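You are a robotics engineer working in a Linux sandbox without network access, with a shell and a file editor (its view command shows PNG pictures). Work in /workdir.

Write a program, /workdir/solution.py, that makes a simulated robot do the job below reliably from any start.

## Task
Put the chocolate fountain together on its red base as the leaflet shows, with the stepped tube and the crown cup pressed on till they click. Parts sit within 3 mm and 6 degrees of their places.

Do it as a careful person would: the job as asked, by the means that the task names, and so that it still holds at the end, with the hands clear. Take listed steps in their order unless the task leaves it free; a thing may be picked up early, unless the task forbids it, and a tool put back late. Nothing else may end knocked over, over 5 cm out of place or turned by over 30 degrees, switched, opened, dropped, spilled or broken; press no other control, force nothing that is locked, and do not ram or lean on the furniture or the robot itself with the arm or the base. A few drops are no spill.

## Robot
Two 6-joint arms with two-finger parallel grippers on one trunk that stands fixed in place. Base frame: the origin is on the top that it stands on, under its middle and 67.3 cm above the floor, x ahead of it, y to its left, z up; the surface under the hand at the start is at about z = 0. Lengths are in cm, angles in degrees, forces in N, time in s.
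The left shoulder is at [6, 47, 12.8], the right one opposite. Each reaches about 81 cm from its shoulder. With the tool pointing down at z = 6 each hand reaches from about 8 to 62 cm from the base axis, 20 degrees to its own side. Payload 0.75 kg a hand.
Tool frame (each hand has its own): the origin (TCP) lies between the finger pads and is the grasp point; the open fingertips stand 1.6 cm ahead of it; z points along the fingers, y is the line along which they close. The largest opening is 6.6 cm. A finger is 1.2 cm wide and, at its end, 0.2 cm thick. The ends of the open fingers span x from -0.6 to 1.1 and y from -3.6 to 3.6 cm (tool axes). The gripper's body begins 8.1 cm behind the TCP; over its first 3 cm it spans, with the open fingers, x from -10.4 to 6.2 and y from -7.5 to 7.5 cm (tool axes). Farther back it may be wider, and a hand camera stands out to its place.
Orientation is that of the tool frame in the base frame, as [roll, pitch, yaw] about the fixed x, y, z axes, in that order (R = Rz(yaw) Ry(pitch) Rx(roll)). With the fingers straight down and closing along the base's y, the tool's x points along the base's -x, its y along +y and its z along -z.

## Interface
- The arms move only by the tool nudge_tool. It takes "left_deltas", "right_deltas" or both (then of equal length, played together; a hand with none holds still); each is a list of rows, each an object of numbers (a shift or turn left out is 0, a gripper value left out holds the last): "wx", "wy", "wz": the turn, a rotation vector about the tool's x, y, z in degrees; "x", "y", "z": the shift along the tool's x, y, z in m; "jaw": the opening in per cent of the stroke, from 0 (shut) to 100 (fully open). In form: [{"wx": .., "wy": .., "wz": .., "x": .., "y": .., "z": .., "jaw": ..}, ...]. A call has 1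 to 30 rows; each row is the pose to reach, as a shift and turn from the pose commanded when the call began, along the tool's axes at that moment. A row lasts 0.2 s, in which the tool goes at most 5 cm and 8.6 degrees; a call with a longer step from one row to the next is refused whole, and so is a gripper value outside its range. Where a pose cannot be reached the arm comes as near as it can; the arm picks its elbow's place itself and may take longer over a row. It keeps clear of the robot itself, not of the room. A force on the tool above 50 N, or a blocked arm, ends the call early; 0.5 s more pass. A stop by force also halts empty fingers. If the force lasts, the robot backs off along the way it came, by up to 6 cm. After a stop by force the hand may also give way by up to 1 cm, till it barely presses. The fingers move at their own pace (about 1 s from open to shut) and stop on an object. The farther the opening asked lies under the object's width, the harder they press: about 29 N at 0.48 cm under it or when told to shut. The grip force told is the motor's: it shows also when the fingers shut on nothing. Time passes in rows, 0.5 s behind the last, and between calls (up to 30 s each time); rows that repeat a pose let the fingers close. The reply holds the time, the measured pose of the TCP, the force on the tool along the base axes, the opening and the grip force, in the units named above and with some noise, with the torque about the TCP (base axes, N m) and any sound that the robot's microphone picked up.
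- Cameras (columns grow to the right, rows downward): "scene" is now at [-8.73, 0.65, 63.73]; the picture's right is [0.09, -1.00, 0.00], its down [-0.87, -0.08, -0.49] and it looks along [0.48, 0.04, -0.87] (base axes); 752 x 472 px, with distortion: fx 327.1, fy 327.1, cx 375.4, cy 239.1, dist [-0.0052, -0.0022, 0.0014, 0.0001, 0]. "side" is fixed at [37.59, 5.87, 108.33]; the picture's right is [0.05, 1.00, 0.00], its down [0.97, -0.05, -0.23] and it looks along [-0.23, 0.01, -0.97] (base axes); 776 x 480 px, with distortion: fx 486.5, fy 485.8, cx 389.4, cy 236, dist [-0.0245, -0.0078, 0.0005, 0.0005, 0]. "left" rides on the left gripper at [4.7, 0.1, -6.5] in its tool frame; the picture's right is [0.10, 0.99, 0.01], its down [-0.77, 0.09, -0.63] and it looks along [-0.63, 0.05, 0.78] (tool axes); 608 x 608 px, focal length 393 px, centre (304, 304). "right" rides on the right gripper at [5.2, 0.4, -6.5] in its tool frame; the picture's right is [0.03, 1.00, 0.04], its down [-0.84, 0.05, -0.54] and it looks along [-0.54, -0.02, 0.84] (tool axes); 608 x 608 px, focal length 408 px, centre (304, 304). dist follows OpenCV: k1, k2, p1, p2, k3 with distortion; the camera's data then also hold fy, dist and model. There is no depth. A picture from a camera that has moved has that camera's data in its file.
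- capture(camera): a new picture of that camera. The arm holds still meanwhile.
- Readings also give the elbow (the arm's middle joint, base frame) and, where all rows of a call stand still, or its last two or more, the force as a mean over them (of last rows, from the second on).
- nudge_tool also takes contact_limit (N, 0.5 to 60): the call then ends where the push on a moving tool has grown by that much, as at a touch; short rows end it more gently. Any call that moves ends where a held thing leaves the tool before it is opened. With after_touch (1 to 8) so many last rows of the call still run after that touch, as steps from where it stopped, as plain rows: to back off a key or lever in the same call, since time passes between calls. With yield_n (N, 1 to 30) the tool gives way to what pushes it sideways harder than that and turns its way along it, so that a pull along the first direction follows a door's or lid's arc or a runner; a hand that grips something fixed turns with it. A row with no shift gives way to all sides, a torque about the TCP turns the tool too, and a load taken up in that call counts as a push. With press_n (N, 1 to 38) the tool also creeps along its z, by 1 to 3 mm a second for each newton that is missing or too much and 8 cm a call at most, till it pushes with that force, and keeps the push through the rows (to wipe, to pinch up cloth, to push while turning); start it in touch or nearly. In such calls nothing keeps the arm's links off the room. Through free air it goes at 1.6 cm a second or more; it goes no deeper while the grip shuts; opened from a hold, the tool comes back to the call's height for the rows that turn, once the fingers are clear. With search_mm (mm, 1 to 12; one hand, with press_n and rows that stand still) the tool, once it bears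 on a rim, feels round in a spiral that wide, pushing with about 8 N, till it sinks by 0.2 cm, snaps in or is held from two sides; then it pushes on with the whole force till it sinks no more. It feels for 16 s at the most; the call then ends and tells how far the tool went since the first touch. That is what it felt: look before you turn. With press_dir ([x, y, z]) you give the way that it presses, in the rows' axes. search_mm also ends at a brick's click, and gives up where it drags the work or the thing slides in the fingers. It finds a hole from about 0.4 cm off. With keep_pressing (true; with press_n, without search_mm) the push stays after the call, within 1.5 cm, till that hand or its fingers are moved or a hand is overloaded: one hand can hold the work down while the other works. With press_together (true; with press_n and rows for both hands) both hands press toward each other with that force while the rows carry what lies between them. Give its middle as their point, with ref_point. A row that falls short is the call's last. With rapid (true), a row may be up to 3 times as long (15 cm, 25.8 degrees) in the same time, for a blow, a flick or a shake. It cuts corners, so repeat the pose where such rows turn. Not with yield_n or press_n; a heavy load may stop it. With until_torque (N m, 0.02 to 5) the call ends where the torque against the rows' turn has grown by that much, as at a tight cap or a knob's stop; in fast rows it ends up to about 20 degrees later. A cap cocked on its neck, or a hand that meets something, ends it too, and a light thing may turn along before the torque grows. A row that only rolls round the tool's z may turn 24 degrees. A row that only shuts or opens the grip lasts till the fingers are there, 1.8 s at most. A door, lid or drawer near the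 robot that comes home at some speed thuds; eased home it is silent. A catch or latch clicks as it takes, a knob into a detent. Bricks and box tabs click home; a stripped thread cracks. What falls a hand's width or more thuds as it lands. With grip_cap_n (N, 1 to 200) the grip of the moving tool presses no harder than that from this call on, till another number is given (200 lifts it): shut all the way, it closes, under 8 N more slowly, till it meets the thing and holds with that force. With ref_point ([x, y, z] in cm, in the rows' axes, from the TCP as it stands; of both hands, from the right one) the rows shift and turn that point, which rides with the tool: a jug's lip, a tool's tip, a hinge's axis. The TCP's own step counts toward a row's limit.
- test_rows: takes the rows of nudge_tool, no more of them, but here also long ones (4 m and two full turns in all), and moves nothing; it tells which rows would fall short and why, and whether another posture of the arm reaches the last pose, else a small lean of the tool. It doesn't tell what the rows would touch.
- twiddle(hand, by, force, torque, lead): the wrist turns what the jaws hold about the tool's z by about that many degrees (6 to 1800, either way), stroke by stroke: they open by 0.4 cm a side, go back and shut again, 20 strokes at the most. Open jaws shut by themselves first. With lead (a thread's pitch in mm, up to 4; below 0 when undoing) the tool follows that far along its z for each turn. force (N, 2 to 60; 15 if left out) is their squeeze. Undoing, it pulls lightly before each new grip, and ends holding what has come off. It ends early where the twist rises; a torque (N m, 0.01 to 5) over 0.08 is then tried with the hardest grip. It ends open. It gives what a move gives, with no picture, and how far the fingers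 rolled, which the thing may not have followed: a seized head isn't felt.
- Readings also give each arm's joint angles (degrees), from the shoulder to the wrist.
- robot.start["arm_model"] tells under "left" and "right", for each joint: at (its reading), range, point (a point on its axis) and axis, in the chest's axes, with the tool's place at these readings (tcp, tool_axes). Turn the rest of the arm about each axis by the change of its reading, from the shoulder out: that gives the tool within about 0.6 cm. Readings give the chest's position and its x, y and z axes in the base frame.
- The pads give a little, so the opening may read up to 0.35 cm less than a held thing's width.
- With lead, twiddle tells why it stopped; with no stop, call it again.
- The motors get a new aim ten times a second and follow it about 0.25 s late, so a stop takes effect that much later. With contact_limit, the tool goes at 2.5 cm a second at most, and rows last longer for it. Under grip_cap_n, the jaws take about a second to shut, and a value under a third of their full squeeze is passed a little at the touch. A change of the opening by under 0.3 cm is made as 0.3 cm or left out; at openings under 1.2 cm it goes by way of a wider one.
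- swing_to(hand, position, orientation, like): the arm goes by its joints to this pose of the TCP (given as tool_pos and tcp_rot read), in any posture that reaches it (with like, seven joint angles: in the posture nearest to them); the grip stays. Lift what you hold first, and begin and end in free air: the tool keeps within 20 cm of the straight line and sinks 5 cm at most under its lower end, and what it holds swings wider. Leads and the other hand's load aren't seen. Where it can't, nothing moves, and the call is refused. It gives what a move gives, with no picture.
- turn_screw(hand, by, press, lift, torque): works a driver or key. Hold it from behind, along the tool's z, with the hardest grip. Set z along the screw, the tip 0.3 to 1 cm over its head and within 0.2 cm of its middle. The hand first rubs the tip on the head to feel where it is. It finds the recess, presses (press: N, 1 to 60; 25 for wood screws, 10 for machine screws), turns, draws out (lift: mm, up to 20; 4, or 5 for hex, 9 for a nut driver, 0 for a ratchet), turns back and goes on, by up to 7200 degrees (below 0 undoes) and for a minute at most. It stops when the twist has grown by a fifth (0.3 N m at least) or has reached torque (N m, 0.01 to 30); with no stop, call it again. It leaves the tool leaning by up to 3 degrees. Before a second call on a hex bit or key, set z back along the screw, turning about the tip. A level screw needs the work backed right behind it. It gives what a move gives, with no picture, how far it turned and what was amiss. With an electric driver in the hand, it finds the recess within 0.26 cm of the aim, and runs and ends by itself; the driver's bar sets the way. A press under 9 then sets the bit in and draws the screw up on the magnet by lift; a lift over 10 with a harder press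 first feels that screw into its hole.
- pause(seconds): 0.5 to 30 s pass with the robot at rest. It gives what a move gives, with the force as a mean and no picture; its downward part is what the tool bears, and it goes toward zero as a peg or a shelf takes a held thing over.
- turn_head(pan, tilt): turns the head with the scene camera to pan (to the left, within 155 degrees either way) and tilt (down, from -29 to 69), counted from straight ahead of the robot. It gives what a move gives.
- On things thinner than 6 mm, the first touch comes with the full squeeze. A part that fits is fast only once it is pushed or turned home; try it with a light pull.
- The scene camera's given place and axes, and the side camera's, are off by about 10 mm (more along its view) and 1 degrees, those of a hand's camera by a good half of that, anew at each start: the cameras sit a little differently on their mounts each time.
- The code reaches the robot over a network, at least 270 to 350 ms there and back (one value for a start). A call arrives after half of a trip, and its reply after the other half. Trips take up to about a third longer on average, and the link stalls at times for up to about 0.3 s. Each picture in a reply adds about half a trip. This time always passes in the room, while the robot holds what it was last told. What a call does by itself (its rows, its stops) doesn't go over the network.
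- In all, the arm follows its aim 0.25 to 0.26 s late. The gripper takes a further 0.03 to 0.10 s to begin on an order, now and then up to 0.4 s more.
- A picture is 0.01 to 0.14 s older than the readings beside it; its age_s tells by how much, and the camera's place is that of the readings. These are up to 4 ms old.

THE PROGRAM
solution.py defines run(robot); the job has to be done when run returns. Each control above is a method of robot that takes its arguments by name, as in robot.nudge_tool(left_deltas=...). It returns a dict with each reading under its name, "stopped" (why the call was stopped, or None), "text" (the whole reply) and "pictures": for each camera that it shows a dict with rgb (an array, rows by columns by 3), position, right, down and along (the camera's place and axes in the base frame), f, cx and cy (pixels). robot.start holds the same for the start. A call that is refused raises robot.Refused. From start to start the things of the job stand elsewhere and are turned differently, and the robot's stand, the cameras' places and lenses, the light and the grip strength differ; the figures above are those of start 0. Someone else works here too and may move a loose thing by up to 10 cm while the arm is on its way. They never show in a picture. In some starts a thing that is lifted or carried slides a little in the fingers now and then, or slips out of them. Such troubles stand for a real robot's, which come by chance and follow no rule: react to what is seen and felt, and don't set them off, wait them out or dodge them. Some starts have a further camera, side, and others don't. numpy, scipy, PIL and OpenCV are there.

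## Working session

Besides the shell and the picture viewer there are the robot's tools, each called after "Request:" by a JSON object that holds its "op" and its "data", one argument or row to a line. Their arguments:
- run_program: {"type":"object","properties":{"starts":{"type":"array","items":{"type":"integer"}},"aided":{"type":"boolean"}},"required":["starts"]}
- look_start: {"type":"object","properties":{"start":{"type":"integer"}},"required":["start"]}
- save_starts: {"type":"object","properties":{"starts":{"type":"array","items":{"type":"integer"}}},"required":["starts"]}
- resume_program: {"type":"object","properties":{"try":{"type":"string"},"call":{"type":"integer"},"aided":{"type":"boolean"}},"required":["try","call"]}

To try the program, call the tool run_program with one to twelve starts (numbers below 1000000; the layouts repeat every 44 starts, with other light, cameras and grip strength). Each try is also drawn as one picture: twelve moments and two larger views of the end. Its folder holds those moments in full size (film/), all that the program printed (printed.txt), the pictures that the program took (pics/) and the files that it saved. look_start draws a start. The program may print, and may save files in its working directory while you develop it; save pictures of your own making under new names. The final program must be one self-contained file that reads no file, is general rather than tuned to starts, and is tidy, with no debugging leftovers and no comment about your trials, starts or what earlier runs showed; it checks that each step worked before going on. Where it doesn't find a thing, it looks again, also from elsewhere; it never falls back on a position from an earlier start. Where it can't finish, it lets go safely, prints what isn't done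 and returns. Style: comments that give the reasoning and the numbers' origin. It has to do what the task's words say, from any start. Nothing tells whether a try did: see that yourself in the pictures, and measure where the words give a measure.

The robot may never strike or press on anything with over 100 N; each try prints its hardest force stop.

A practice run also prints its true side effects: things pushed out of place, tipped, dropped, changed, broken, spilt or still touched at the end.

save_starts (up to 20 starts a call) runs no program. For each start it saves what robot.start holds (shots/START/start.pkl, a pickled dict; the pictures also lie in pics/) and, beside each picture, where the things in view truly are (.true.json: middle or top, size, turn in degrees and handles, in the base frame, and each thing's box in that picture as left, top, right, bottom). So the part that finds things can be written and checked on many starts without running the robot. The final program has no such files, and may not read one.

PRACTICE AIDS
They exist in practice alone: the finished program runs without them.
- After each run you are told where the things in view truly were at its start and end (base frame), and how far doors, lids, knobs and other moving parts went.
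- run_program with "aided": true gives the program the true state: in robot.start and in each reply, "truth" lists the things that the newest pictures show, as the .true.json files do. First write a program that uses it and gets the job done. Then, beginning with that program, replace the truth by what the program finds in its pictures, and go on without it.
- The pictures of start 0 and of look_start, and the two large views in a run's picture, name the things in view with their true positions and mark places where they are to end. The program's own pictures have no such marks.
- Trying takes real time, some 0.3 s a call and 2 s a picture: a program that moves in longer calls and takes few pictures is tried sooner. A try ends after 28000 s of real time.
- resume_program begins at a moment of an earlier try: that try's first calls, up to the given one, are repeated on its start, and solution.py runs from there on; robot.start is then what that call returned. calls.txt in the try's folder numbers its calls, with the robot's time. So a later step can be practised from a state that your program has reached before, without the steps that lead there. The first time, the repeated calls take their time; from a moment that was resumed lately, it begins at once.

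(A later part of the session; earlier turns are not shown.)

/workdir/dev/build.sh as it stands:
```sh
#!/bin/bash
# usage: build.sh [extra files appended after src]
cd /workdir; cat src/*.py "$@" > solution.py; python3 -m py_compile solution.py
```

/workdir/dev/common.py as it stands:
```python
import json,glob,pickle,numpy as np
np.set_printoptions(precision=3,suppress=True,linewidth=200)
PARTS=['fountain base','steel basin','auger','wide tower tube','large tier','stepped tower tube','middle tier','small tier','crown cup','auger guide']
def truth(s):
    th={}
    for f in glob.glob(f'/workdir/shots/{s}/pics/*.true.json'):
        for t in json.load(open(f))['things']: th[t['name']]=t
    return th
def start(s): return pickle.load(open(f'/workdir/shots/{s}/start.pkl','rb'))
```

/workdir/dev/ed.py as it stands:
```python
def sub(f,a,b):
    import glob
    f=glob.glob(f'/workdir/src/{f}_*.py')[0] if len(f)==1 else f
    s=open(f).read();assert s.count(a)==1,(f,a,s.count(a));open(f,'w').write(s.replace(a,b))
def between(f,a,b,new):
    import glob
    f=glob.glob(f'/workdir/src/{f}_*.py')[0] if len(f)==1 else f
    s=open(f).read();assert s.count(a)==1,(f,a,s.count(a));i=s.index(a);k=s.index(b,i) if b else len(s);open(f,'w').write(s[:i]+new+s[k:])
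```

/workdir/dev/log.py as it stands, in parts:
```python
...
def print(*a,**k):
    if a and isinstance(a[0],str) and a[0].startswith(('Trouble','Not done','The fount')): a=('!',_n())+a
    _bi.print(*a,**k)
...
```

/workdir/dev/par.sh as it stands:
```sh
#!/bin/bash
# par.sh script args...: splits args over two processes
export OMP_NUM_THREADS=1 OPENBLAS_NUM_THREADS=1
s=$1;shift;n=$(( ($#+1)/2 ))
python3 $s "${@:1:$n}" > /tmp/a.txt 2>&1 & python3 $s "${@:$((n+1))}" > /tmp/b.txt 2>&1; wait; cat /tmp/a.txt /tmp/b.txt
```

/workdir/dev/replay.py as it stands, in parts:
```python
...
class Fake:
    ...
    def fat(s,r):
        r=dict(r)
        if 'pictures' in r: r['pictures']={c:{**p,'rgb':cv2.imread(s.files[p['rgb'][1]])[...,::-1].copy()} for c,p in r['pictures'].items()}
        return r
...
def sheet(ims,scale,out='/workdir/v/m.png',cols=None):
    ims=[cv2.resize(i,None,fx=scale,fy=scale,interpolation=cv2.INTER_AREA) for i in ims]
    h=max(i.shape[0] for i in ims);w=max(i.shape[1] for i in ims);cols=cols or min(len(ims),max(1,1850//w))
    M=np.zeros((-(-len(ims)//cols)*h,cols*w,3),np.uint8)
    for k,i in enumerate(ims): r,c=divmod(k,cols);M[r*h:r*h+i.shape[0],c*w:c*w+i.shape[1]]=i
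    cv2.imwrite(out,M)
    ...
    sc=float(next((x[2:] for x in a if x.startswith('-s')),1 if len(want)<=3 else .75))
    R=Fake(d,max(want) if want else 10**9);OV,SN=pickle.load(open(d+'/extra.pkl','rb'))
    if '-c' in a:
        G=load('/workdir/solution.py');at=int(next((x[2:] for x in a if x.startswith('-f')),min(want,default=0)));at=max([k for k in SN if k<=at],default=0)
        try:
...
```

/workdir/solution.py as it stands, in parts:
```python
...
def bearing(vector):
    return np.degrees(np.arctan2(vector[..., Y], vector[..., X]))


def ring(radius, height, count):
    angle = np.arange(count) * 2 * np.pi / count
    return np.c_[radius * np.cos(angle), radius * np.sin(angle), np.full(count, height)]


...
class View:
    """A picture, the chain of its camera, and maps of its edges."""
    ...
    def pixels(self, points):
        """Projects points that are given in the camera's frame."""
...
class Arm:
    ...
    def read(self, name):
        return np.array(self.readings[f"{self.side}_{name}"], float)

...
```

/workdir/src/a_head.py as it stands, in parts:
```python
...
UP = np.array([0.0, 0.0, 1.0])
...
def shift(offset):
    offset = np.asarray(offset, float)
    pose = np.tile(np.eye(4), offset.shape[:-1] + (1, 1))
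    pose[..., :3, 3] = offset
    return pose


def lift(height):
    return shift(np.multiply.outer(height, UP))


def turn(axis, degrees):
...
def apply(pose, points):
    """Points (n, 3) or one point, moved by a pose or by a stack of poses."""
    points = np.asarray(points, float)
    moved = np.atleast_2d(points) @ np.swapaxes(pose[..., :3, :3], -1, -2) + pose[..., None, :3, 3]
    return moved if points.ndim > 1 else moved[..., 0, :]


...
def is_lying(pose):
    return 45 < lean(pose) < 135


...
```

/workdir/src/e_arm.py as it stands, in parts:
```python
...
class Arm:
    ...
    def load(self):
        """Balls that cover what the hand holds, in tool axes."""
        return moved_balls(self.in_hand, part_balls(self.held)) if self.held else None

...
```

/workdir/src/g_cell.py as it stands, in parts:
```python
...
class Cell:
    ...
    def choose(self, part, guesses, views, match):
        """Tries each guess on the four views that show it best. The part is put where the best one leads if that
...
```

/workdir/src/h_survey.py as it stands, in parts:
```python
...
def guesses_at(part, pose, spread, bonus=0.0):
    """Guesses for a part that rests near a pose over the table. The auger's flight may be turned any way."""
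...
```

```bash
cd /workdir/dev && python3 - <<'E'
from ed import *
between('k','''                poses = [lift(-self.table) @ expected]''','''                if not part.known:''','''                pose = lift(-self.table) @ expected
                guesses = guesses_at(part, pose, 0.7, bonus=0.03)
                if is_lying(pose):  # from afar, the two ends of a lying part look much alike
                    middle = shift(apply(pose, UP * part.height / 2))
                    guesses += guesses_at(part, middle @ turn(Z, 180) @ inv(middle) @ pose, 0.7)
                self.choose(part, guesses, [view], 0.4)
''')
E
cd .. && dev/build.sh dev/log.py dev/harness.py && cat dev/dry.py | head -40 && dev/par.sh dev/dry.py $(seq 0 43) 2>&1 | cut -c1-150 | tail -46
```

```text
"""dry run with perfect kinematics and stubbed vision"""
from load import *
exec(open('dev/aid.py').read())
import time,traceback
class Bot:
    class Refused(Exception): pass
    def __init__(s,st): s.start=st;s.rows=0;s.n=0
Arm.friction=lambda s,j:(np.zeros(6),np.full(6,1e-6))
def send(s,aims,opening=None,**o):
    s.robot.n+=1;s.robot.rows+=len(aims)
    new=aims[-1].copy()
    if s.held and opening is None:
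        old=s.joints;s.joints=new
        if s.held.skin[:,Z].min()<J.table-.05: new=old
    s.aim=new.copy();s.joints=new.copy()
    if opening is not None: s.readings[s.side+'_opening']=opening or W[0]-.1
Arm.send=send
Arm.press_home=lambda s,p:setattr(s,'heard_snap',True)
Cell.look=lambda s,c:None
Cell.measure=lambda s,v,*p:list(p)
Cell.track=lambda *a:True
Cell.choose=lambda *a:None
Scout.track_tower=lambda *a:True
W=[0];out=[]
nm=Planner.next_move
def next_move(s,*a):
    m=nm(s,*a);W[0]=m.grip.width;out.append(f'| {m.arm.side[0]}{m.grip.slope} {m.ease:.2f}'+('' if m.spot is None else ' RELAY'));return m
Planner.next_move=next_move
ac=Cell.aim_camera
def aim(s,arm,room,t,d,sl,lk):
    r=ac(s,arm,room,t,d,sl,lk);p=s.belief.pose(arm.camera_chain())[:3,3]
    (not r or norm(p-t)>27 or lk(p[None])[0]<.9) and out.append(f'({norm(p-t):.0f} {np.degrees(np.arcsin((p-t)[2]/norm(p-t))):.0f} {float(lk(p[None])[0]):.1f})' if r else '(NOVIEW)');return r
Cell.aim_camera=aim
for s in map(int,sys.argv[1:]):
    J=Job(Bot(start(s)));from_truth(J,truth(s));out.clear();t0=time.time()
    for a in J.arms.values(): a.joints=PARKED.copy();a.aim=PARKED.copy()
    try: list(J.close_looks(apply(J.parts[BASE].pose,10*UP),16,80))
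    except Trouble as t: out.append(f'!!{t}'[:16])
    for n in SEATS:
        p=J.parts[n]
0 | r105 0.81 (32 67 1.3) | r45 0.76 | r32 0.72 | l35 0.55 | r32 0.54 | r42 0.56 | r40 0.71 | l60 0.63 | l50 0.62 262 1866 6
1 | l105 0.74 (32 67 1.3) | r45 0.70 | r32 0.69 | l32 0.61 | r18 0.62 | r36 0.75 | r40 0.75 | r60 0.84 | l50 0.65 258 1694 4
2 | r123 0.56 | r45 0.82 | r32 0.71 | l32 0.65 | r32 0.58 | l36 0.68 | l40 0.59 | r60 0.76 | l40 0.50 259 1693 6
3 | l105 0.65 | r45 0.75 | r32 0.71 | l32 0.73 | r25 0.71 | r42 0.27 | r40 0.74 | l50 0.64 | l50 0.57 257 1692 3
4 | l112 0.62 | r45 0.73 | r32 0.74 | l32 0.71 | l32 0.18 | r36 0.73 | l40 0.73 | r70 0.51 | l40 0.56 261 1625 6
5 | l105 0.72 | r45 0.72 | l32 0.73 | l32 0.72 | r5 0.29 | r36 0.73 | l40 0.68 | r60 0.73 | l50 0.62 262 1725 6
6 | l123 0.38 (32 67 1.3) | r45 0.74 | r32 0.69 | r35 0.49 | r5 0.24 | r36 0.73 | r48 0.71 | l35 0.47 | r50 0.65 261 1713 7
7 | l105 0.69 (32 55 1.3) | r45 0.76 | r32 0.73 | l32 0.77 | r5 0.50 | r36 0.69 | l40 0.71 | l60 0.74 | r50 0.70 263 1698 5
8 | l118 0.57 | r45 0.86 | l25 0.62 | l32 0.74 | l25 0.44 | r36 0.74 | r40 0.77 | l42 0.59 | l40 0.49 258 1645 5
9 | l123 0.54 | r45 0.78 | r25 0.61 | r32 0.69 | r-15 0.20 RELAY | r25 0.72 | l32 0.55 | r40 0.73 | l35 0.50 | l32 0.43 278 1663 5
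10 | l105 0.76 | r45 0.74 | r32 0.71 | l32 0.71 | r25 0.75 | r36 0.69 | l40 0.71 | l50 0.72 | l50 0.66 264 1635 4
11 | l123 0.53 | r15 0.46 | l25 0.50 | r45 0.32 RELAY | l32 0.65 | r12 0.47 | l32 0.62 | r40 0.32 RELAY | l34 0.64 | l35 0.54 | l32 0.47 301 1853 4
12 | r105 0.76 | r45 0.78 | r32 0.64 | r32 0.69 | l5 0.26 | l36 0.35 RELAY | r36 0.70 | r40 0.63 (20 10 0.9) | r60 0.78 | l50 0.33 RELAY | r50 0.65 30
13 | l105 0.64 | r45 0.79 | l25 0.56 | l32 0.74 | r12 0.45 | l36 0.60 | r40 0.69 | r60 0.78 | l50 0.58 254 1710 6
14 | l118 0.56 | r45 0.71 | r32 0.77 | l32 0.68 | r18 0.63 | r36 0.72 | l40 0.66 | r60 0.78 | l40 0.51 258 1635 4
15 | l105 0.76 | r45 0.74 | r25 0.55 | r35 0.74 | r18 0.62 | r36 0.73 | r40 0.70 | l60 0.72 | r40 0.60 264 1654 4
16 | r105 0.79 | r45 0.74 | r32 0.71 | r32 0.71 | r18 0.64 | r36 0.73 | r40 0.72 | l60 0.72 | r60 0.68 260 1647 5
17 | l105 0.78 (32 55 1.2) | r45 0.76 | r32 0.72 | l32 0.74 | r32 0.41 | r36 0.74 | r40 0.74 | l60 0.71 | l50 0.68 265 1766 5
18 | l105 0.75 | r45 0.74 | r32 0.76 | l32 0.69 | r25 0.66 | r36 0.70 | r40 0.72 | l70 0.53 | l50 0.63 263 1698 4
19 | l105 0.72 | r45 0.85 | r32 0.74 | l32 0.73 | l5 0.58 | l36 0.74 | r40 0.74 | l50 0.57 | l50 0.62 256 1601 4
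20 | l112 0.60 | r45 0.72 | r32 0.71 | l32 0.73 | r25 0.67 | r36 0.73 | l40 0.67 | r60 0.72 | l40 0.58 258 1594 4
21 | r118 0.65 | r45 0.71 | l32 0.71 | l35 0.67 | r18 0.55 | r42 0.55 | r40 0.72 | l60 0.69 | l50 0.66 258 1724 5
22 | l105 0.66 | r45 0.77 | l32 0.68 | l32 0.75 | r12 0.64 | l36 0.76 | r40 0.74 | l60 0.69 | l50 0.57 257 1967 9
23 | l112 0.59 | r45 0.72 | r32 0.72 | l32 0.74 | r5 0.20 | r36 0.74 | l40 0.70 | l50 0.67 | l50 0.63 259 1558 7
24 | l123 0.50 | r45 0.75 | r32 0.70 | r32 0.78 | r25 0.70 | r36 0.68 | l34 0.62 | r50 0.64 | l40 0.31 263 1693 3
25 | l105 0.72 (32 55 1.3) | r5 0.48 | l32 0.77 | l32 0.75 | l5 0.15 | l36 0.75 | r40 0.30 RELAY | l40 0.74 | l60 0.79 | l60 0.20 282 1943 11
26 | l105 0.74 | r45 0.69 | l32 0.71 | l32 0.77 | r5 0.40 | r42 0.56 | r40 0.74 | l60 0.73 | l50 0.65 259 1664 4
27 | l123 0.53 | r45 0.73 | r32 0.72 | r32 0.71 | l25 0.73 | r36 0.73 | r40 0.68 | l35 0.47 | l32 0.46 258 1615 4
28 | l105 0.71 | r45 0.76 | r32 0.73 | l32 0.75 | r-30 0.18 RELAY | r25 0.70 | r42 0.62 | r40 0.73 | r60 0.81 | l50 0.59 278 1732 6
29 | l105 0.71 | r35 0.60 | r25 0.55 | l32 0.69 | l25 0.71 | l36 0.78 | l40 0.75 | l60 0.72 | l50 0.62 256 1741 3
30 | l105 0.75 (32 67 1.3) | r45 0.71 | r32 0.71 | l32 0.72 | r5 0.57 | r36 0.74 | r40 0.72 | l60 0.74 | r50 0.69 257 1682 8
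31 | l105 0.71 | r45 0.78 | r32 0.76 | r35 0.74 | r25 0.67 | r36 0.76 | l40 0.67 | r60 0.72 | l50 0.64 264 1665 4
32 | l105 0.70 | r45 0.80 | r32 0.69 | l29 0.25 | r25 0.71 | r36 0.77 | r40 0.76 | l70 0.47 | l50 0.66 258 1806 9
33 | l105 0.68 | r45 0.72 | r32 0.68 | r32 0.78 | r18 0.67 | r36 0.61 | l40 0.68 | l50 0.71 | l50 0.58 256 1643 3
34 | l118 0.52 | r45 0.78 | r32 0.59 (32 40 1.3) | r32 0.71 | r25 0.65 | l36 0.72 | r40 0.65 | l42 0.56 | l40 0.49 258 1633 4
35 | l105 0.82 | r45 0.77 | r32 0.70 | l32 0.74 | r25 0.67 | r42 0.32 | r40 0.76 | l60 0.73 | l50 0.72 256 1718 5
36 | l105 0.70 | r45 0.80 | r32 0.74 | l32 0.73 | r32 0.47 | r36 0.72 | r48 0.70 | l60 0.71 | r50 0.70 258 1647 4
37 | l105 0.76 (32 55 1.3) | r45 0.70 | l32 0.65 | l32 0.69 | r5 0.55 | l36 0.74 | l48 0.54 | r42 0.60 | l50 0.64 261 1752 4
38 | l105 0.72 | r45 0.71 | r32 0.72 | l29 0.60 | r12 0.51 | r105 0.31 RELAY | r36 0.71 | l40 0.73 | r60 0.74 | l50 0.63 279 1706 5
39 | l105 0.72 | r45 0.70 | r32 0.66 | l32 0.74 | r12 0.57 | r36 0.79 | r40 0.72 | l60 0.68 | l50 0.62 258 1751 6
40 | l105 0.67 | r45 0.80 | r32 0.69 | r32 0.39 | l5 0.59 | r36 0.73 | l40 0.69 | r60 0.85 | l50 0.63 257 1684 4
41 | l105 0.71 (32 67 1.3) | r45 0.79 | r32 0.72 | r32 0.73 | r25 0.54 | l36 0.74 | l40 0.69 | l60 0.67 | r50 0.63 260 1636 4
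42 | l105 0.73 | r45 0.73 | l75 0.27 RELAY | l32 0.70 | r35 0.72 | r25 0.73 | r36 0.74 | r40 0.66 | l70 0.39 | l50 0.63 283 1797 7
43 | l105 0.76 (32 67 1.3) | r35 0.60 | l32 0.76 | l35 0.72 | r-30 0.09 RELAY | r5 0.46 | r32 0.50 | l40 0.74 | l60 0.69 | l50 0.64 276 1654 6
```

Request:
{"op": "run_program", "data": {
  "starts": [43,137,138,142,145,146,147,148,149,151,152,153],
  "aided": false
}}

```text
start 43: the program ran to its end; ended at 1209 s after 704 calls; force stops 0; side effects: none; picture: runs/023_start43/film.png
truly, at the start (base frame, cm): fountain base middle [38.6, 12.9, 3.5], turned -50.0 degrees; steel basin middle [37.6, 35.1, 1.1], turned -42.0 degrees; auger middle [44.9, -22.0, 8.6], turned -134.0 degrees; wide tower tube middle [35.9, -7.3, 3.1], turned -66.0 degrees; large tier middle [11.1, 24.3, 0.7], turned 178.0 degrees; middle tier middle [34.0, -18.6, 0.6], turned 79.0 degrees; small tier middle [23.5, -4.4, 0.5], turned -39.0 degrees; auger guide middle [26.5, 41.6, 0.9], turned -53.0 degrees; stepped tower tube middle [51.9, -1.3, 0.8], turned -19.0 degrees; crown cup middle [30.0, 61.5, 0.3], turned 68.0 degrees; bottle of water middle [61.1, 22.9, 8.6], turned -173.0 degrees; bottle of water middle [59.5, 8.9, 8.6], turned 6.0 degrees; drying peg middle [46.0, -22.8, 0.4], turned -87.0 degrees; leaflet middle [55.6, 56.7, 11.3], turned -80.0 degrees
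truly, at the end (base frame, cm): fountain base middle [38.6, 12.9, 3.5], turned -50.0 degrees; steel basin middle [38.6, 13.0, 7.1], turned -61.0 degrees; auger middle [38.6, 12.9, 14.8], turned -46.0 degrees; wide tower tube middle [38.5, 13.0, 9.4], turned -37.0 degrees; large tier middle [38.5, 13.0, 11.3], turned -132.0 degrees; middle tier middle [38.5, 13.0, 15.2], turned 108.0 degrees; small tier middle [38.6, 12.9, 18.7], turned -24.0 degrees; auger guide middle [38.5, 12.9, 23.0], turned -143.0 degrees; stepped tower tube middle [38.5, 13.0, 17.1], turned 165.0 degrees; crown cup middle [38.5, 13.0, 22.0], turned -80.0 degrees; leaflet middle [55.6, 56.7, 11.3], turned -80.0 degrees
! 491 Trouble: the small tier has left the fingers.
! 704 The fountain is put together.
real 1495 cpu 121

start 137: the program ran to its end; ended at 1095 s after 627 calls; force stops 0; side effects: none; picture: runs/023_start137/film.png
truly, at the start (base frame, cm): fountain base middle [28.7, -4.9, 4.3], turned 170.0 degrees; steel basin middle [26.4, 16.5, 1.7], turned -43.0 degrees; auger middle [28.2, -45.4, 9.8], turned 1.0 degrees; wide tower tube middle [8.1, -18.6, 3.9], turned 86.0 degrees; large tier middle [48.7, 16.6, 1.3], turned -118.0 degrees; middle tier middle [48.4, -38.4, 1.1], turned -9.0 degrees; small tier middle [41.9, 41.7, 1.0], turned -45.0 degrees; auger guide middle [26.1, 29.3, 1.5], turned 154.0 degrees; stepped tower tube middle [51.4, -13.1, 1.3], turned 72.0 degrees; crown cup middle [34.9, -29.6, 0.8], turned 112.0 degrees; drying peg middle [29.4, -44.4, 0.9], turned -151.0 degrees
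truly, at the end (base frame, cm): fountain base middle [28.7, -4.9, 4.3], turned 170.0 degrees; steel basin middle [28.7, -4.9, 8.2], turned -49.0 degrees; auger middle [28.7, -4.9, 16.5], turned 86.0 degrees; wide tower tube middle [28.8, -4.8, 10.7], turned 99.0 degrees; large tier middle [28.8, -4.8, 12.7], turned -164.0 degrees; middle tier middle [28.8, -4.8, 16.9], turned 64.0 degrees; small tier middle [28.8, -4.8, 20.7], turned -151.0 degrees; auger guide middle [28.8, -4.9, 25.4], turned 58.0 degrees; stepped tower tube middle [28.8, -4.8, 19.0], turned -25.0 degrees; crown cup middle [28.8, -4.8, 24.2], turned -144.0 degrees; drying peg middle [29.4, -44.4, 0.9], turned -151.0 degrees; paperback middle [56.4, -60.0, 6.8], turned 64.0 degrees
! 627 The fountain is put together.
real 1347 cpu 127

start 138: the program ran to its end; ended at 1043 s after 629 calls; force stops 0; side effects: none; picture: runs/023_start138/film.png
truly, at the start (base frame, cm): fountain base middle [45.7, -7.2, 4.3], turned 60.0 degrees; steel basin middle [23.5, 32.8, 1.7], turned 68.0 degrees; auger middle [31.3, -35.2, 9.7], turned 34.0 degrees; wide tower tube middle [27.8, -19.8, 3.9], turned -98.0 degrees; large tier middle [17.2, 13.7, 1.3], turned 83.0 degrees; middle tier middle [41.8, -32.1, 1.2], turned 134.0 degrees; small tier middle [35.8, 13.5, 1.1], turned -39.0 degrees; auger guide middle [47.0, -44.8, 1.5], turned 141.0 degrees; stepped tower tube middle [10.8, -28.6, 1.2], turned -123.0 degrees; crown cup middle [37.6, 28.4, 0.9], turned -159.0 degrees; jar of sprinkles middle [27.2, -1.3, 4.5], turned -164.0 degrees; drying peg middle [32.6, -35.3, 1.0], turned -86.0 degrees; leaflet middle [51.9, 32.1, 11.7], turned -91.0 degrees; cream can middle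 [59.9, -30.4, 5.4], turned -75.0 degrees
truly, at the end (base frame, cm): fountain base middle [45.7, -7.1, 4.3], turned 60.0 degrees; steel basin middle [45.7, -7.1, 8.1], turned -59.0 degrees; auger middle [45.7, -7.2, 16.3], turned 63.0 degrees; wide tower tube middle [45.7, -7.1, 10.6], turned -156.0 degrees; large tier middle [45.8, -7.1, 12.5], turned 46.0 degrees; middle tier middle [45.7, -7.1, 16.7], turned 127.0 degrees; small tier middle [45.7, -7.1, 20.4], turned -52.0 degrees; auger guide middle [45.7, -7.1, 25.0], turned -127.0 degrees; stepped tower tube middle [45.7, -7.1, 18.7], turned -113.0 degrees; crown cup middle [45.7, -7.1, 23.9], turned 92.0 degrees; drying peg middle [32.6, -35.3, 1.0], turned -86.0 degrees; leaflet middle [51.9, 32.1, 11.7], turned -91.0 degrees
! 629 The fountain is put together.
real 1384 cpu 105

start 142: the program ran to its end; ended at 1235 s after 688 calls; force stops 0; side effects: none; picture: runs/023_start142/film.png
truly, at the start (base frame, cm): fountain base middle [26.5, 5.3, 4.8], turned 125.0 degrees; steel basin middle [19.7, 28.5, 2.1], turned -45.0 degrees; auger middle [45.3, -38.6, 10.4], turned 166.0 degrees; wide tower tube middle [45.2, -15.5, 4.3], turned -92.0 degrees; large tier middle [47.3, 8.2, 1.7], turned -90.0 degrees; middle tier middle [26.6, -31.2, 1.6], turned -73.0 degrees; small tier middle [39.6, 28.4, 1.4], turned 167.0 degrees; auger guide middle [39.9, 36.9, 1.9], turned -92.0 degrees; stepped tower tube middle [50.0, -28.5, 1.6], turned 99.0 degrees; crown cup middle [21.0, -19.2, 1.2], turned -24.0 degrees; drying peg middle [43.3, -39.2, 1.3], turned -92.0 degrees; box of waffle mix middle [64.1, -8.3, 9.2], turned -28.0 degrees; leaflet middle [64.9, 27.3, 12.3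], turned -91.0 degrees
truly, at the end (base frame, cm): fountain base middle [26.5, 5.3, 4.8], turned 125.0 degrees; steel basin middle [26.4, 5.2, 8.8], turned -44.0 degrees; auger middle [26.4, 5.3, 17.3], turned -139.0 degrees; wide tower tube middle [26.3, 5.3, 11.3], turned 82.0 degrees; large tier middle [26.3, 5.3, 13.4], turned -112.0 degrees; middle tier middle [26.3, 5.3, 17.8], turned -11.0 degrees; small tier middle [26.3, 5.3, 21.7], turned 109.0 degrees; auger guide middle [26.3, 5.3, 26.4], turned 172.0 degrees; stepped tower tube middle [26.3, 5.3, 19.8], turned -59.0 degrees; crown cup middle [26.3, 5.3, 25.2], turned -12.0 degrees; drying peg middle [43.3, -39.2, 1.3], turned -92.0 degrees
! 177 Trouble: the wide tube has left the fingers.
! 688 The fountain is put together.
real 1493 cpu 127

start 145: the program ran to its end; ended at 1007 s after 594 calls; force stops 0; side effects: none; picture: runs/023_start145/film.png
truly, at the start (base frame, cm): fountain base middle [34.9, -2.7, 4.0], turned -99.0 degrees; steel basin middle [16.9, 30.2, 1.6], turned -20.0 degrees; auger middle [35.1, -22.2, 9.0], turned -144.0 degrees; wide tower tube middle [42.7, 10.6, 3.6], turned -62.0 degrees; large tier middle [34.4, 27.2, 1.3], turned -78.0 degrees; middle tier middle [23.7, 56.4, 1.1], turned -171.0 degrees; small tier middle [19.3, -27.1, 1.0], turned -126.0 degrees; auger guide middle [30.4, 41.2, 1.4], turned 176.0 degrees; stepped tower tube middle [7.8, -12.7, 1.3], turned -99.0 degrees; crown cup middle [10.4, 3.5, 0.8], turned -14.0 degrees; drying peg middle [33.5, -22.7, 0.9], turned -54.0 degrees; jar of sprinkles middle [57.9, -6.5, 4.5], turned -86.0 degrees; leaflet middle [50.0, 44.6, 12.0], turned -87.0 degrees
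truly, at the end (base frame, cm): fountain base middle [34.9, -2.7, 4.0], turned -99.0 degrees; steel basin middle [35.0, -2.7, 7.5], turned -30.0 degrees; auger middle [34.9, -2.7, 15.0], turned -100.0 degrees; wide tower tube middle [35.0, -2.8, 9.7], turned -70.0 degrees; large tier middle [35.0, -2.8, 11.5], turned -146.0 degrees; middle tier middle [35.0, -2.7, 15.5], turned 50.0 degrees; small tier middle [35.0, -2.8, 18.9], turned -178.0 degrees; auger guide middle [35.0, -2.8, 23.1], turned 58.0 degrees; stepped tower tube middle [35.0, -2.8, 17.3], turned -108.0 degrees; crown cup middle [35.0, -2.8, 22.0], turned -92.0 degrees; leaflet middle [50.0, 44.6, 12.0], turned -87.0 degrees
! 594 The fountain is put together.
real 1331 cpu 100

start 146: the program ran to its end; ended at 1047 s after 654 calls; force stops 0; side effects: none; picture: runs/023_start146/film.png
truly, at the start (base frame, cm): fountain base middle [37.9, -7.4, 4.6], turned -14.0 degrees; steel basin middle [25.5, 26.3, 2.1], turned 176.0 degrees; auger middle [28.0, -41.6, 9.9], turned 84.0 degrees; wide tower tube middle [59.3, -10.0, 4.2], turned -85.0 degrees; large tier middle [47.1, 13.1, 1.7], turned 113.0 degrees; middle tier middle [19.4, -8.5, 1.6], turned 1.0 degrees; small tier middle [43.6, 36.8, 1.4], turned 32.0 degrees; auger guide middle [46.9, 49.9, 1.9], turned 121.0 degrees; stepped tower tube middle [32.9, -26.6, 1.9], turned -101.0 degrees; crown cup middle [54.4, -28.9, 1.2], turned 128.0 degrees; drying peg middle [28.0, -41.6, 1.3], turned -118.0 degrees; jar of sprinkles middle [55.3, -45.5, 5.0], turned -111.0 degrees; leaflet middle [68.6, 26.7, 12.9], turned -100.0 degrees
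truly, at the end (base frame, cm): fountain base middle [37.9, -7.5, 4.6], turned -14.0 degrees; steel basin middle [37.9, -7.5, 8.3], turned 102.0 degrees; auger middle [37.9, -7.5, 16.3], turned 165.0 degrees; wide tower tube middle [37.9, -7.6, 10.7], turned -60.0 degrees; large tier middle [37.9, -7.6, 12.7], turned 79.0 degrees; middle tier middle [37.9, -7.6, 16.8], turned -5.0 degrees; small tier middle [37.9, -7.5, 20.4], turned -94.0 degrees; auger guide middle [37.9, -7.5, 24.9], turned -24.0 degrees; stepped tower tube middle [37.9, -7.6, 18.8], turned -155.0 degrees; crown cup middle [37.9, -7.6, 23.8], turned -157.0 degrees; drying peg middle [28.0, -41.6, 1.3], turned -118.0 degrees; jar of sprinkles middle [55.3, -45.5, 5.0], turned -111.0 degrees
! 654 The fountain is put together.
real 1358 cpu 101

start 147: the program ran to its end; ended at 1217 s after 704 calls; force stops 0; side effects: none; picture: runs/023_start147/film.png
truly, at the start (base frame, cm): fountain base middle [32.9, 7.4, 4.7], turned 89.0 degrees; steel basin middle [33.3, 30.8, 2.0], turned -77.0 degrees; auger middle [50.4, -29.8, 10.3], turned 98.0 degrees; wide tower tube middle [34.5, -39.5, 4.3], turned 6.0 degrees; large tier middle [58.2, -3.2, 1.6], turned 174.0 degrees; middle tier middle [52.2, -18.6, 1.5], turned 38.0 degrees; small tier middle [32.8, -6.4, 1.4], turned 59.0 degrees; auger guide middle [46.8, -2.9, 1.8], turned -53.0 degrees; stepped tower tube middle [41.9, -22.7, 1.6], turned -108.0 degrees; crown cup middle [44.0, 43.0, 1.2], turned -16.0 degrees; pint of strawberry ice cream middle [23.6, -25.6, 4.4], turned 15.0 degrees; drying peg middle [52.1, -30.2, 1.3], turned -138.0 degrees; leaflet middle [64.8, 33.9, 11.7], turned -88.0 degrees
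truly, at the end (base frame, cm): fountain base middle [32.9, 7.4, 4.7], turned 89.0 degrees; steel basin middle [32.9, 7.4, 8.7], turned -87.0 degrees; auger middle [32.9, 7.4, 17.2], turned 178.0 degrees; wide tower tube middle [32.9, 7.4, 11.2], turned -12.0 degrees; large tier middle [33.0, 7.4, 13.3], turned -168.0 degrees; middle tier middle [33.0, 7.4, 17.7], turned 106.0 degrees; small tier middle [32.9, 7.4, 21.5], turned 27.0 degrees; auger guide middle [33.0, 7.4, 26.3], turned -66.0 degrees; stepped tower tube middle [32.9, 7.4, 19.7], turned -153.0 degrees; crown cup middle [32.9, 7.4, 25.1], turned -119.0 degrees; pint of strawberry ice cream middle [23.6, -25.6, 4.4], turned 15.0 degrees
! 148 Trouble: the wide tube is not where it was.
! 281 Trouble: the large tier has left the fingers.
! 704 The fountain is put together.
real 1488 cpu 142

start 148: the program ran to its end; ended at 1061 s after 616 calls; force stops 0; side effects: none; picture: runs/023_start148/film.png
truly, at the start (base frame, cm): fountain base middle [24.6, -4.4, 4.3], turned -108.0 degrees; steel basin middle [48.4, -7.8, 1.8], turned -88.0 degrees; auger middle [21.7, -40.1, 9.7], turned 141.0 degrees; wide tower tube middle [4.4, -17.5, 3.9], turned -117.0 degrees; large tier middle [22.6, 20.5, 1.4], turned 7.0 degrees; middle tier middle [40.9, -25.7, 1.3], turned -164.0 degrees; small tier middle [29.9, -25.6, 1.1], turned 61.0 degrees; auger guide middle [43.0, 4.5, 1.6], turned -76.0 degrees; stepped tower tube middle [9.1, -27.9, 1.5], turned 52.0 degrees; crown cup middle [35.5, 17.1, 0.9], turned -133.0 degrees; pint of strawberry ice cream middle [36.6, 37.4, 4.3], turned -66.0 degrees; drying peg middle [21.8, -41.9, 1.0], turned -131.0 degrees; leaflet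 middle [59.6, 19.9, 13.4], turned -97.0 degrees
truly, at the end (base frame, cm): fountain base middle [24.6, -4.4, 4.3], turned -108.0 degrees; steel basin middle [24.6, -4.3, 8.1], turned -71.0 degrees; auger middle [24.6, -4.4, 16.3], turned 155.0 degrees; wide tower tube middle [24.6, -4.3, 10.6], turned -169.0 degrees; large tier middle [24.6, -4.4, 12.5], turned -37.0 degrees; middle tier middle [24.6, -4.3, 16.8], turned -157.0 degrees; small tier middle [24.6, -4.3, 20.5], turned 105.0 degrees; auger guide middle [24.6, -4.3, 25.0], turned -59.0 degrees; stepped tower tube middle [24.6, -4.3, 18.7], turned -143.0 degrees; crown cup middle [24.6, -4.3, 23.9], turned 122.0 degrees; pint of strawberry ice cream middle [36.6, 37.4, 4.3], turned -66.0 degrees; drying peg middle [21.8, -41.9, 1.0], turned -131.0 degrees
! 616 The fountain is put together.
real 1373 cpu 112

start 149: the program ran to its end; ended at 949 s after 599 calls; force stops 0; side effects: none; picture: runs/023_start149/film.png
truly, at the start (base frame, cm): fountain base middle [18.5, 2.6, 4.9], turned 180.0 degrees; steel basin middle [36.4, 28.1, 2.2], turned -76.0 degrees; auger middle [33.8, -34.5, 10.6], turned -133.0 degrees; wide tower tube middle [51.8, -19.7, 4.5], turned 64.0 degrees; large tier middle [49.8, 8.8, 1.8], turned -107.0 degrees; middle tier middle [20.4, -18.2, 1.6], turned -48.0 degrees; small tier middle [42.5, -12.1, 1.5], turned -10.0 degrees; auger guide middle [50.2, 24.6, 2.0], turned -17.0 degrees; stepped tower tube middle [67.9, -16.7, 1.8], turned -132.0 degrees; crown cup middle [46.5, 46.2, 1.3], turned 169.0 degrees; drying peg middle [35.5, -33.6, 1.4], turned -75.0 degrees
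truly, at the end (base frame, cm): fountain base middle [18.5, 2.6, 4.9], turned 180.0 degrees; steel basin middle [18.5, 2.5, 8.9], turned -112.0 degrees; auger middle [18.6, 2.6, 17.6], turned -85.0 degrees; wide tower tube middle [18.6, 2.5, 11.5], turned 87.0 degrees; large tier middle [18.6, 2.5, 13.6], turned -144.0 degrees; middle tier middle [18.6, 2.5, 18.0], turned -3.0 degrees; small tier middle [18.6, 2.5, 21.9], turned -3.0 degrees; auger guide middle [18.6, 2.5, 26.8], turned -101.0 degrees; stepped tower tube middle [18.6, 2.5, 20.1], turned -153.0 degrees; crown cup middle [18.6, 2.5, 25.6], turned 43.0 degrees; bottle of water middle [41.9, 65.1, 9.9], turned -98.0 degrees; drying peg middle [35.5, -33.6, 1.4], turned -75.0 degrees
! 599 The fountain is put together.
real 1262 cpu 80

start 151: the program ran to its end; ended at 1033 s after 658 calls; force stops 0; side effects: none; picture: runs/023_start151/film.png
truly, at the start (base frame, cm): fountain base middle [24.4, 1.2, 3.5], turned -90.0 degrees; steel basin middle [12.7, 23.7, 1.1], turned -172.0 degrees; auger middle [56.8, -18.9, 8.6], turned -140.0 degrees; wide tower tube middle [41.2, -12.5, 3.1], turned 52.0 degrees; large tier middle [35.3, 23.8, 0.8], turned -11.0 degrees; middle tier middle [56.0, 3.2, 0.6], turned -16.0 degrees; small tier middle [26.6, -17.9, 0.5], turned -160.0 degrees; auger guide middle [34.1, 39.8, 0.9], turned -117.0 degrees; stepped tower tube middle [44.1, 11.4, 0.9], turned -92.0 degrees; crown cup middle [42.9, 38.5, 0.3], turned -3.0 degrees; drying peg middle [58.2, -18.1, 0.4], turned -63.0 degrees; leaflet middle [56.4, 42.9, 11.0], turned -81.0 degrees; bottle of water middle [62.4, -38.5, 8.5], turned 155.0 degrees
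truly, at the end (base frame, cm): fountain base middle [24.4, 1.2, 3.5], turned -90.0 degrees; steel basin middle [24.4, 1.2, 7.1], turned -174.0 degrees; auger middle [24.3, 1.2, 14.8], turned -91.0 degrees; wide tower tube middle [24.4, 1.2, 9.4], turned 20.0 degrees; large tier middle [24.3, 1.2, 11.2], turned -52.0 degrees; middle tier middle [24.3, 1.2, 15.2], turned -29.0 degrees; small tier middle [24.4, 1.2, 18.6], turned -120.0 degrees; auger guide middle [24.4, 1.2, 23.0], turned 134.0 degrees; stepped tower tube middle [24.4, 1.2, 17.1], turned 30.0 degrees; crown cup middle [24.4, 1.2, 21.9], turned -80.0 degrees; leaflet middle [56.4, 42.9, 11.0], turned -81.0 degrees
! 658 The fountain is put together.
real 1418 cpu 84

start 152: the program ran to its end; ended at 1017 s after 598 calls; force stops 0; side effects: none; picture: runs/023_start152/film.png
truly, at the start (base frame, cm): fountain base middle [36.4, -6.7, 3.7], turned 6.0 degrees; steel basin middle [25.2, 23.5, 1.2], turned 126.0 degrees; auger middle [30.4, -42.3, 8.9], turned 16.0 degrees; wide tower tube middle [33.6, -24.6, 3.3], turned 178.0 degrees; large tier middle [45.0, 5.5, 0.8], turned 73.0 degrees; middle tier middle [44.6, -39.8, 0.7], turned 82.0 degrees; small tier middle [43.2, 38.1, 0.6], turned 77.0 degrees; auger guide middle [52.5, 20.2, 1.0], turned -23.0 degrees; stepped tower tube middle [9.5, -21.6, 0.9], turned 168.0 degrees; crown cup middle [24.3, -27.8, 0.4], turned 72.0 degrees; pint of strawberry ice cream middle [56.8, -22.9, 3.8], turned -2.0 degrees; drying peg middle [29.5, -43.9, 0.5], turned -140.0 degrees; jar of sprinkles middle [62.4, -10.0, 4.2], turned -109.0 degrees; bottle of water middle [29.5, -57.8, 8.8], turned -11.0 degrees; leaflet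 middle [69.3, 21.2, 12.1], turned -104.0 degrees
truly, at the end (base frame, cm): fountain base middle [36.4, -6.7, 3.7], turned 6.0 degrees; steel basin middle [36.5, -6.7, 7.3], turned 25.0 degrees; auger middle [36.4, -6.7, 15.2], turned 96.0 degrees; wide tower tube middle [36.5, -6.8, 9.7], turned -155.0 degrees; large tier middle [36.5, -6.8, 11.6], turned 72.0 degrees; middle tier middle [36.5, -6.8, 15.6], turned 149.0 degrees; small tier middle [36.5, -6.8, 19.2], turned -44.0 degrees; auger guide middle [36.6, -6.8, 23.6], turned -114.0 degrees; stepped tower tube middle [36.5, -6.8, 17.5], turned -91.0 degrees; crown cup middle [36.5, -6.8, 22.5], turned 171.0 degrees; bottle of water middle [29.5, -57.8, 8.8], turned -11.0 degrees; drying peg middle [29.5, -43.9, 0.5], turned -140.0 degrees
! 598 The fountain is put together.
real 1304 cpu 103

start 153: the program ran to its end; ended at 1105 s after 652 calls; force stops 0; side effects: none; picture: runs/023_start153/film.png
truly, at the start (base frame, cm): fountain base middle [27.8, 4.5, 4.5], turned 72.0 degrees; steel basin middle [53.5, -1.4, 1.9], turned -102.0 degrees; auger middle [34.6, -36.0, 9.7], turned -98.0 degrees; wide tower tube middle [2.7, -20.4, 4.1], turned 89.0 degrees; large tier middle [17.0, 30.3, 1.6], turned -159.0 degrees; middle tier middle [21.2, -36.3, 1.4], turned -77.0 degrees; small tier middle [18.6, -15.1, 1.3], turned 24.0 degrees; auger guide middle [37.3, 27.0, 1.8], turned -33.0 degrees; stepped tower tube middle [51.5, -14.8, 1.5], turned -37.0 degrees; crown cup middle [37.1, 40.0, 1.1], turned 75.0 degrees; drying peg middle [34.6, -34.5, 1.2], turned -106.0 degrees; box of waffle mix middle [53.1, -42.3, 9.4], turned -22.0 degrees; leaflet middle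 [52.2, 32.2, 12.6], turned -92.0 degrees
truly, at the end (base frame, cm): fountain base middle [27.8, 4.5, 4.5], turned 72.0 degrees; steel basin middle [27.8, 4.5, 8.2], turned -81.0 degrees; auger middle [27.8, 4.5, 16.2], turned -23.0 degrees; wide tower tube middle [27.8, 4.6, 10.6], turned 107.0 degrees; large tier middle [27.8, 4.6, 12.5], turned 170.0 degrees; middle tier middle [27.8, 4.6, 16.6], turned -104.0 degrees; small tier middle [27.8, 4.6, 20.3], turned -23.0 degrees; auger guide middle [27.9, 4.6, 24.7], turned -102.0 degrees; stepped tower tube middle [27.8, 4.6, 18.6], turned 166.0 degrees; crown cup middle [27.8, 4.6, 23.6], turned -23.0 degrees; box of waffle mix middle [53.1, -42.3, 9.4], turned -22.0 degrees; leaflet middle [52.2, 32.2, 12.6], turned -92.0 degrees; drying peg middle [34.6, -34.5, 1.2], turned -106.0 degrees
! 652 The fountain is put together.
real 1458 cpu 106
```

```bash
cd /workdir && ls runs/023_start137 && cat dev/final.py && for s in 43 137 138 142 145 146 147 148 149 151 152 153; do echo -n "$s: "; grep -E "^pin" runs/023_start$s/log.txt; done; ls start0 start0/pics; python3 -c "
import json;d=json.load(open('shots/0/pics/000_scene.true.json')) if __import__('os').path.exists('shots/0/pics/000_scene.true.json') else None
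print(json.dumps(d)[:2500])"
```

```text
calls.pkl
calls.txt
extra.pkl
film
film.png
log.txt
pics
printed.txt
solution.py
import pickle,glob,sys,numpy as np
from common import PARTS
np.set_printoptions(precision=2,suppress=True,linewidth=200)
foot=dict(zip(PARTS,[0,6.77,8.4,7.05,11.8,15.25,16.5,20.6,24.45,24.65]));H=dict(zip(PARTS,[10.1,4.6,18.8,9.2,3.8,10.2,3.5,3.2,2.8,4.2]))
for d in sorted(glob.glob('/workdir/runs/'+sys.argv[1]+'*')):
    c=pickle.load(open(d+'/calls.pkl','rb'));T={}
    for n,k,r in c:
        if isinstance(r,dict): T.update({t['name']:t for t in r.get('truth') or []})
    if not T: continue
    b=T[PARTS[0]];sz=b['size'][2]/10.1
    if '-v' in sys.argv: print(T['crown cup'])
    O=np.array([np.subtract(T[p]['centre'],b['centre'])-[0,0,sz*(foot[p]+H[p]/2-5.05)] for p in PARTS[1:]])
    print(d[18:],'xy',np.linalg.norm(O[:,:2],axis=1),'z',O[:,2],'tilt',[T[p]['tilt'] for p in PARTS[1:]],'key',(T['auger']['yaw']-b['yaw']+45)%90-45)
43: pin 41
137: pin 83
138: pin 63
142: pin 41
145: pin 82
146: pin 75
147: pin 88
148: pin 67
149: pin 4
151: pin 89
152: pin 9
153: pin 71
start0:
pics

start0/pics:
000_left.json
000_left.png
000_right.json
000_right.png
000_scene.json
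000_scene.png
000_side.json
000_side.png
{"time_s": 0.0, "things": [{"name": "fountain base", "centre": [14.9, 1.2, 4.8], "size": [15.2, 15.2, 9.7], "yaw": -93.0, "tilt": 0, "foot_top_z": [0.0, 9.6], "box": [346, 249, 421, 329]}, {"name": "steel basin", "centre": [39.9, 0.7, 2.2], "size": [16.0, 16.0, 4.4], "yaw": -107.0, "tilt": 0, "foot_top_z": [0.0, 4.4], "box": [360, 157, 429, 216]}, {"name": "auger", "centre": [21.9, -25.8, 10.3], "size": [2.1, 2.1, 18.0], "yaw": 81.0, "tilt": 0, "foot_top_z": [1.3, 19.3], "box": [511, 223, 559, 274]}, {"name": "wide tower tube", "centre": [29.3, -12.3, 4.4], "size": [5.0, 5.0, 8.8], "yaw": -54.0, "tilt": 0, "foot_top_z": [0.0, 8.8], "box": [437, 208, 466, 247]}, {"name": "large tier", "centre": [6.8, 28.9, 1.8], "size": [10.8, 10.8, 3.6], "yaw": 56.0, "tilt": 0, "foot_top_z": [0.0, 3.6], "box": [211, 293, 268, 348]}, {"name": "middle tier", "centre": [11.3, -31.3, 1.7], "size": [8.7, 8.7, 3.3], "yaw": 90.0, "tilt": 0, "foot_top_z": [0.0, 3.3], "box": [525, 302, 570, 347]}, {"name": "small tier", "centre": [35.2, -26.8, 1.5], "size": [6.9, 6.9, 3.1], "yaw": -59.0, "tilt": 0, "foot_top_z": [0.0, 3.1], "box": [496, 205, 525, 233]}, {"name": "auger guide", "centre": [20.9, 36.8, 2.0], "size": [3.3, 3.3, 4.0], "yaw": -176.0, "tilt": 0, "foot_top_z": [0.0, 4.0], "box": [210, 239, 229, 257]}, {"name": "stepped tower tube", "centre": [14.8, -14.4, 1.8], "size": [3.8, 3.8, 9.8], "yaw": 179.0, "tilt": 93, "foot_top_z": [-0.4, 3.9], "box": [453, 271, 472, 323]}, {"name": "crown cup", "centre": [24.9, 47.2, 1.3], "size": [4.8, 4.8, 2.7], "yaw": -133.0, "tilt": 0, "foot_top_z": [0.0, 2.7], "box": [166, 218, 192, 240]}, {"name": "paperback", "centre": [25.1, 19.6, 7.0], "size": [1.7, 8.8, 14.0], "yaw": -103.0, "tilt": 0, "foot_top_z": [0.0, 14.0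], "box": [277, 186, 316, 259]}, {"name": "drying peg", "centre": [21.9, -25.8, 1.4], "size": [5.6, 5.6, 2.9], "yaw": -72.0, "tilt": 0, "foot_top_z": [0.0, 2.9], "box": [496, 256, 533, 286]}, {"name": "leaflet", "centre": [43.9, 32.6, 11.7], "size": [38.7, 18.0, 23.4], "yaw": -84.0, "tilt": 0, "foot_top_z": [0.0, 23.3], "box": [140, 74, 346, 201]}]}
```

View /workdir/runs/023_start148/film.png

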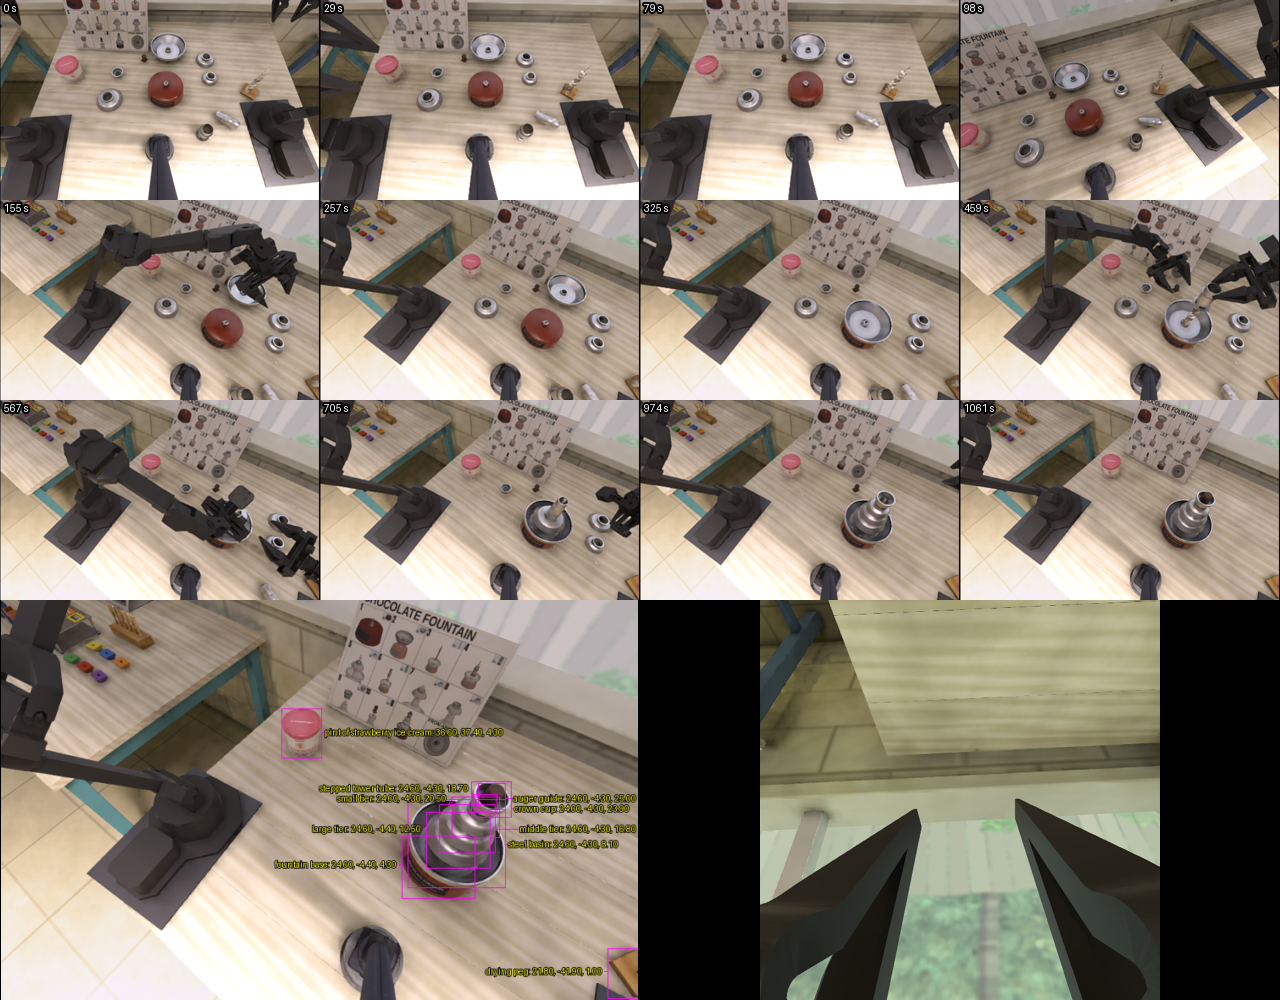

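```bash
cd /workdir/dev && cat > pins.py <<'E'
# collects the pin views of recorded runs with the true yaw
import sys,pickle,numpy as np,json,re,glob
from replay import *
G=load('/workdir/solution.py');globals().update({k:v for k,v in G.items() if k[0]!='_' and k not in('print',)})
TY={'023_start43':-50,'023_start137':170,'023_start138':60,'023_start142':125,'023_start145':-99,'023_start146':-14,'023_start147':89,'023_start148':-108,'023_start149':180,'023_start151':-90,'023_start152':6,'023_start153':72}
out=[]
for d in sorted(glob.glob('/workdir/runs/02[0-3]_*')):
    if not os.path.exists(d+'/extra.pkl'): continue
    L=open(d+'/log.txt').read().split('\n');i=next((i for i,l in enumerate(L) if l.startswith('pin')),None)
    if i is None: continue
    n=int(L[i-1].split()[1]);R=Fake(d);OV,SN=pickle.load(open(d+'/extra.pkl','rb'))
    o=[o for o in OV.get(n,[]) if o[0]=='base']
    if not o or len(o[0])<8: continue
    o=o[0];pic=next(iter(R.fat(R.rec[n][2])['pictures'].values()));name=os.path.basename(d)
    y=TY[name] if name in TY else R.truth['fountain base']['yaw']
    out.append(dict(name=name,pic=pic,solid=o[4]@np.diag(o[5]),true=y-bearing((o[7]@o[4])[:3,X])))
pickle.dump(out,open('/tmp/pins.pkl','wb'));print(len(out))
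ims=[];full=[]
for e in out[-12:]:
    v=View(e['pic'],None);S=e['solid']@turn(Z,e['true']);c=v.pixels(apply(S,[0,0,10.1])).round().astype(int)
    im=cv2.resize(e['pic']['rgb'][c[1]-30:c[1]+30,c[0]-30:c[0]+30,::-1],None,fx=5,fy=5,interpolation=cv2.INTER_CUBIC)
    for p in v.pixels(apply(S@turn(Z,45),ring(.35*2**.5,10.1,4))): cv2.circle(im,tuple(((p-c+30.5)*5-.5).round().astype(int).tolist()),1,(0,255,0),-1)
    cv2.putText(im,e['name'][9:],(4,20),0,.6,(0,255,255),2);ims.append(im);full.append(cv2.resize(e['pic']['rgb'][...,::-1],(300,300),interpolation=cv2.INTER_AREA))
sheet(ims+full[:6],1)
E
python3 pins.py
```

```text
38
```

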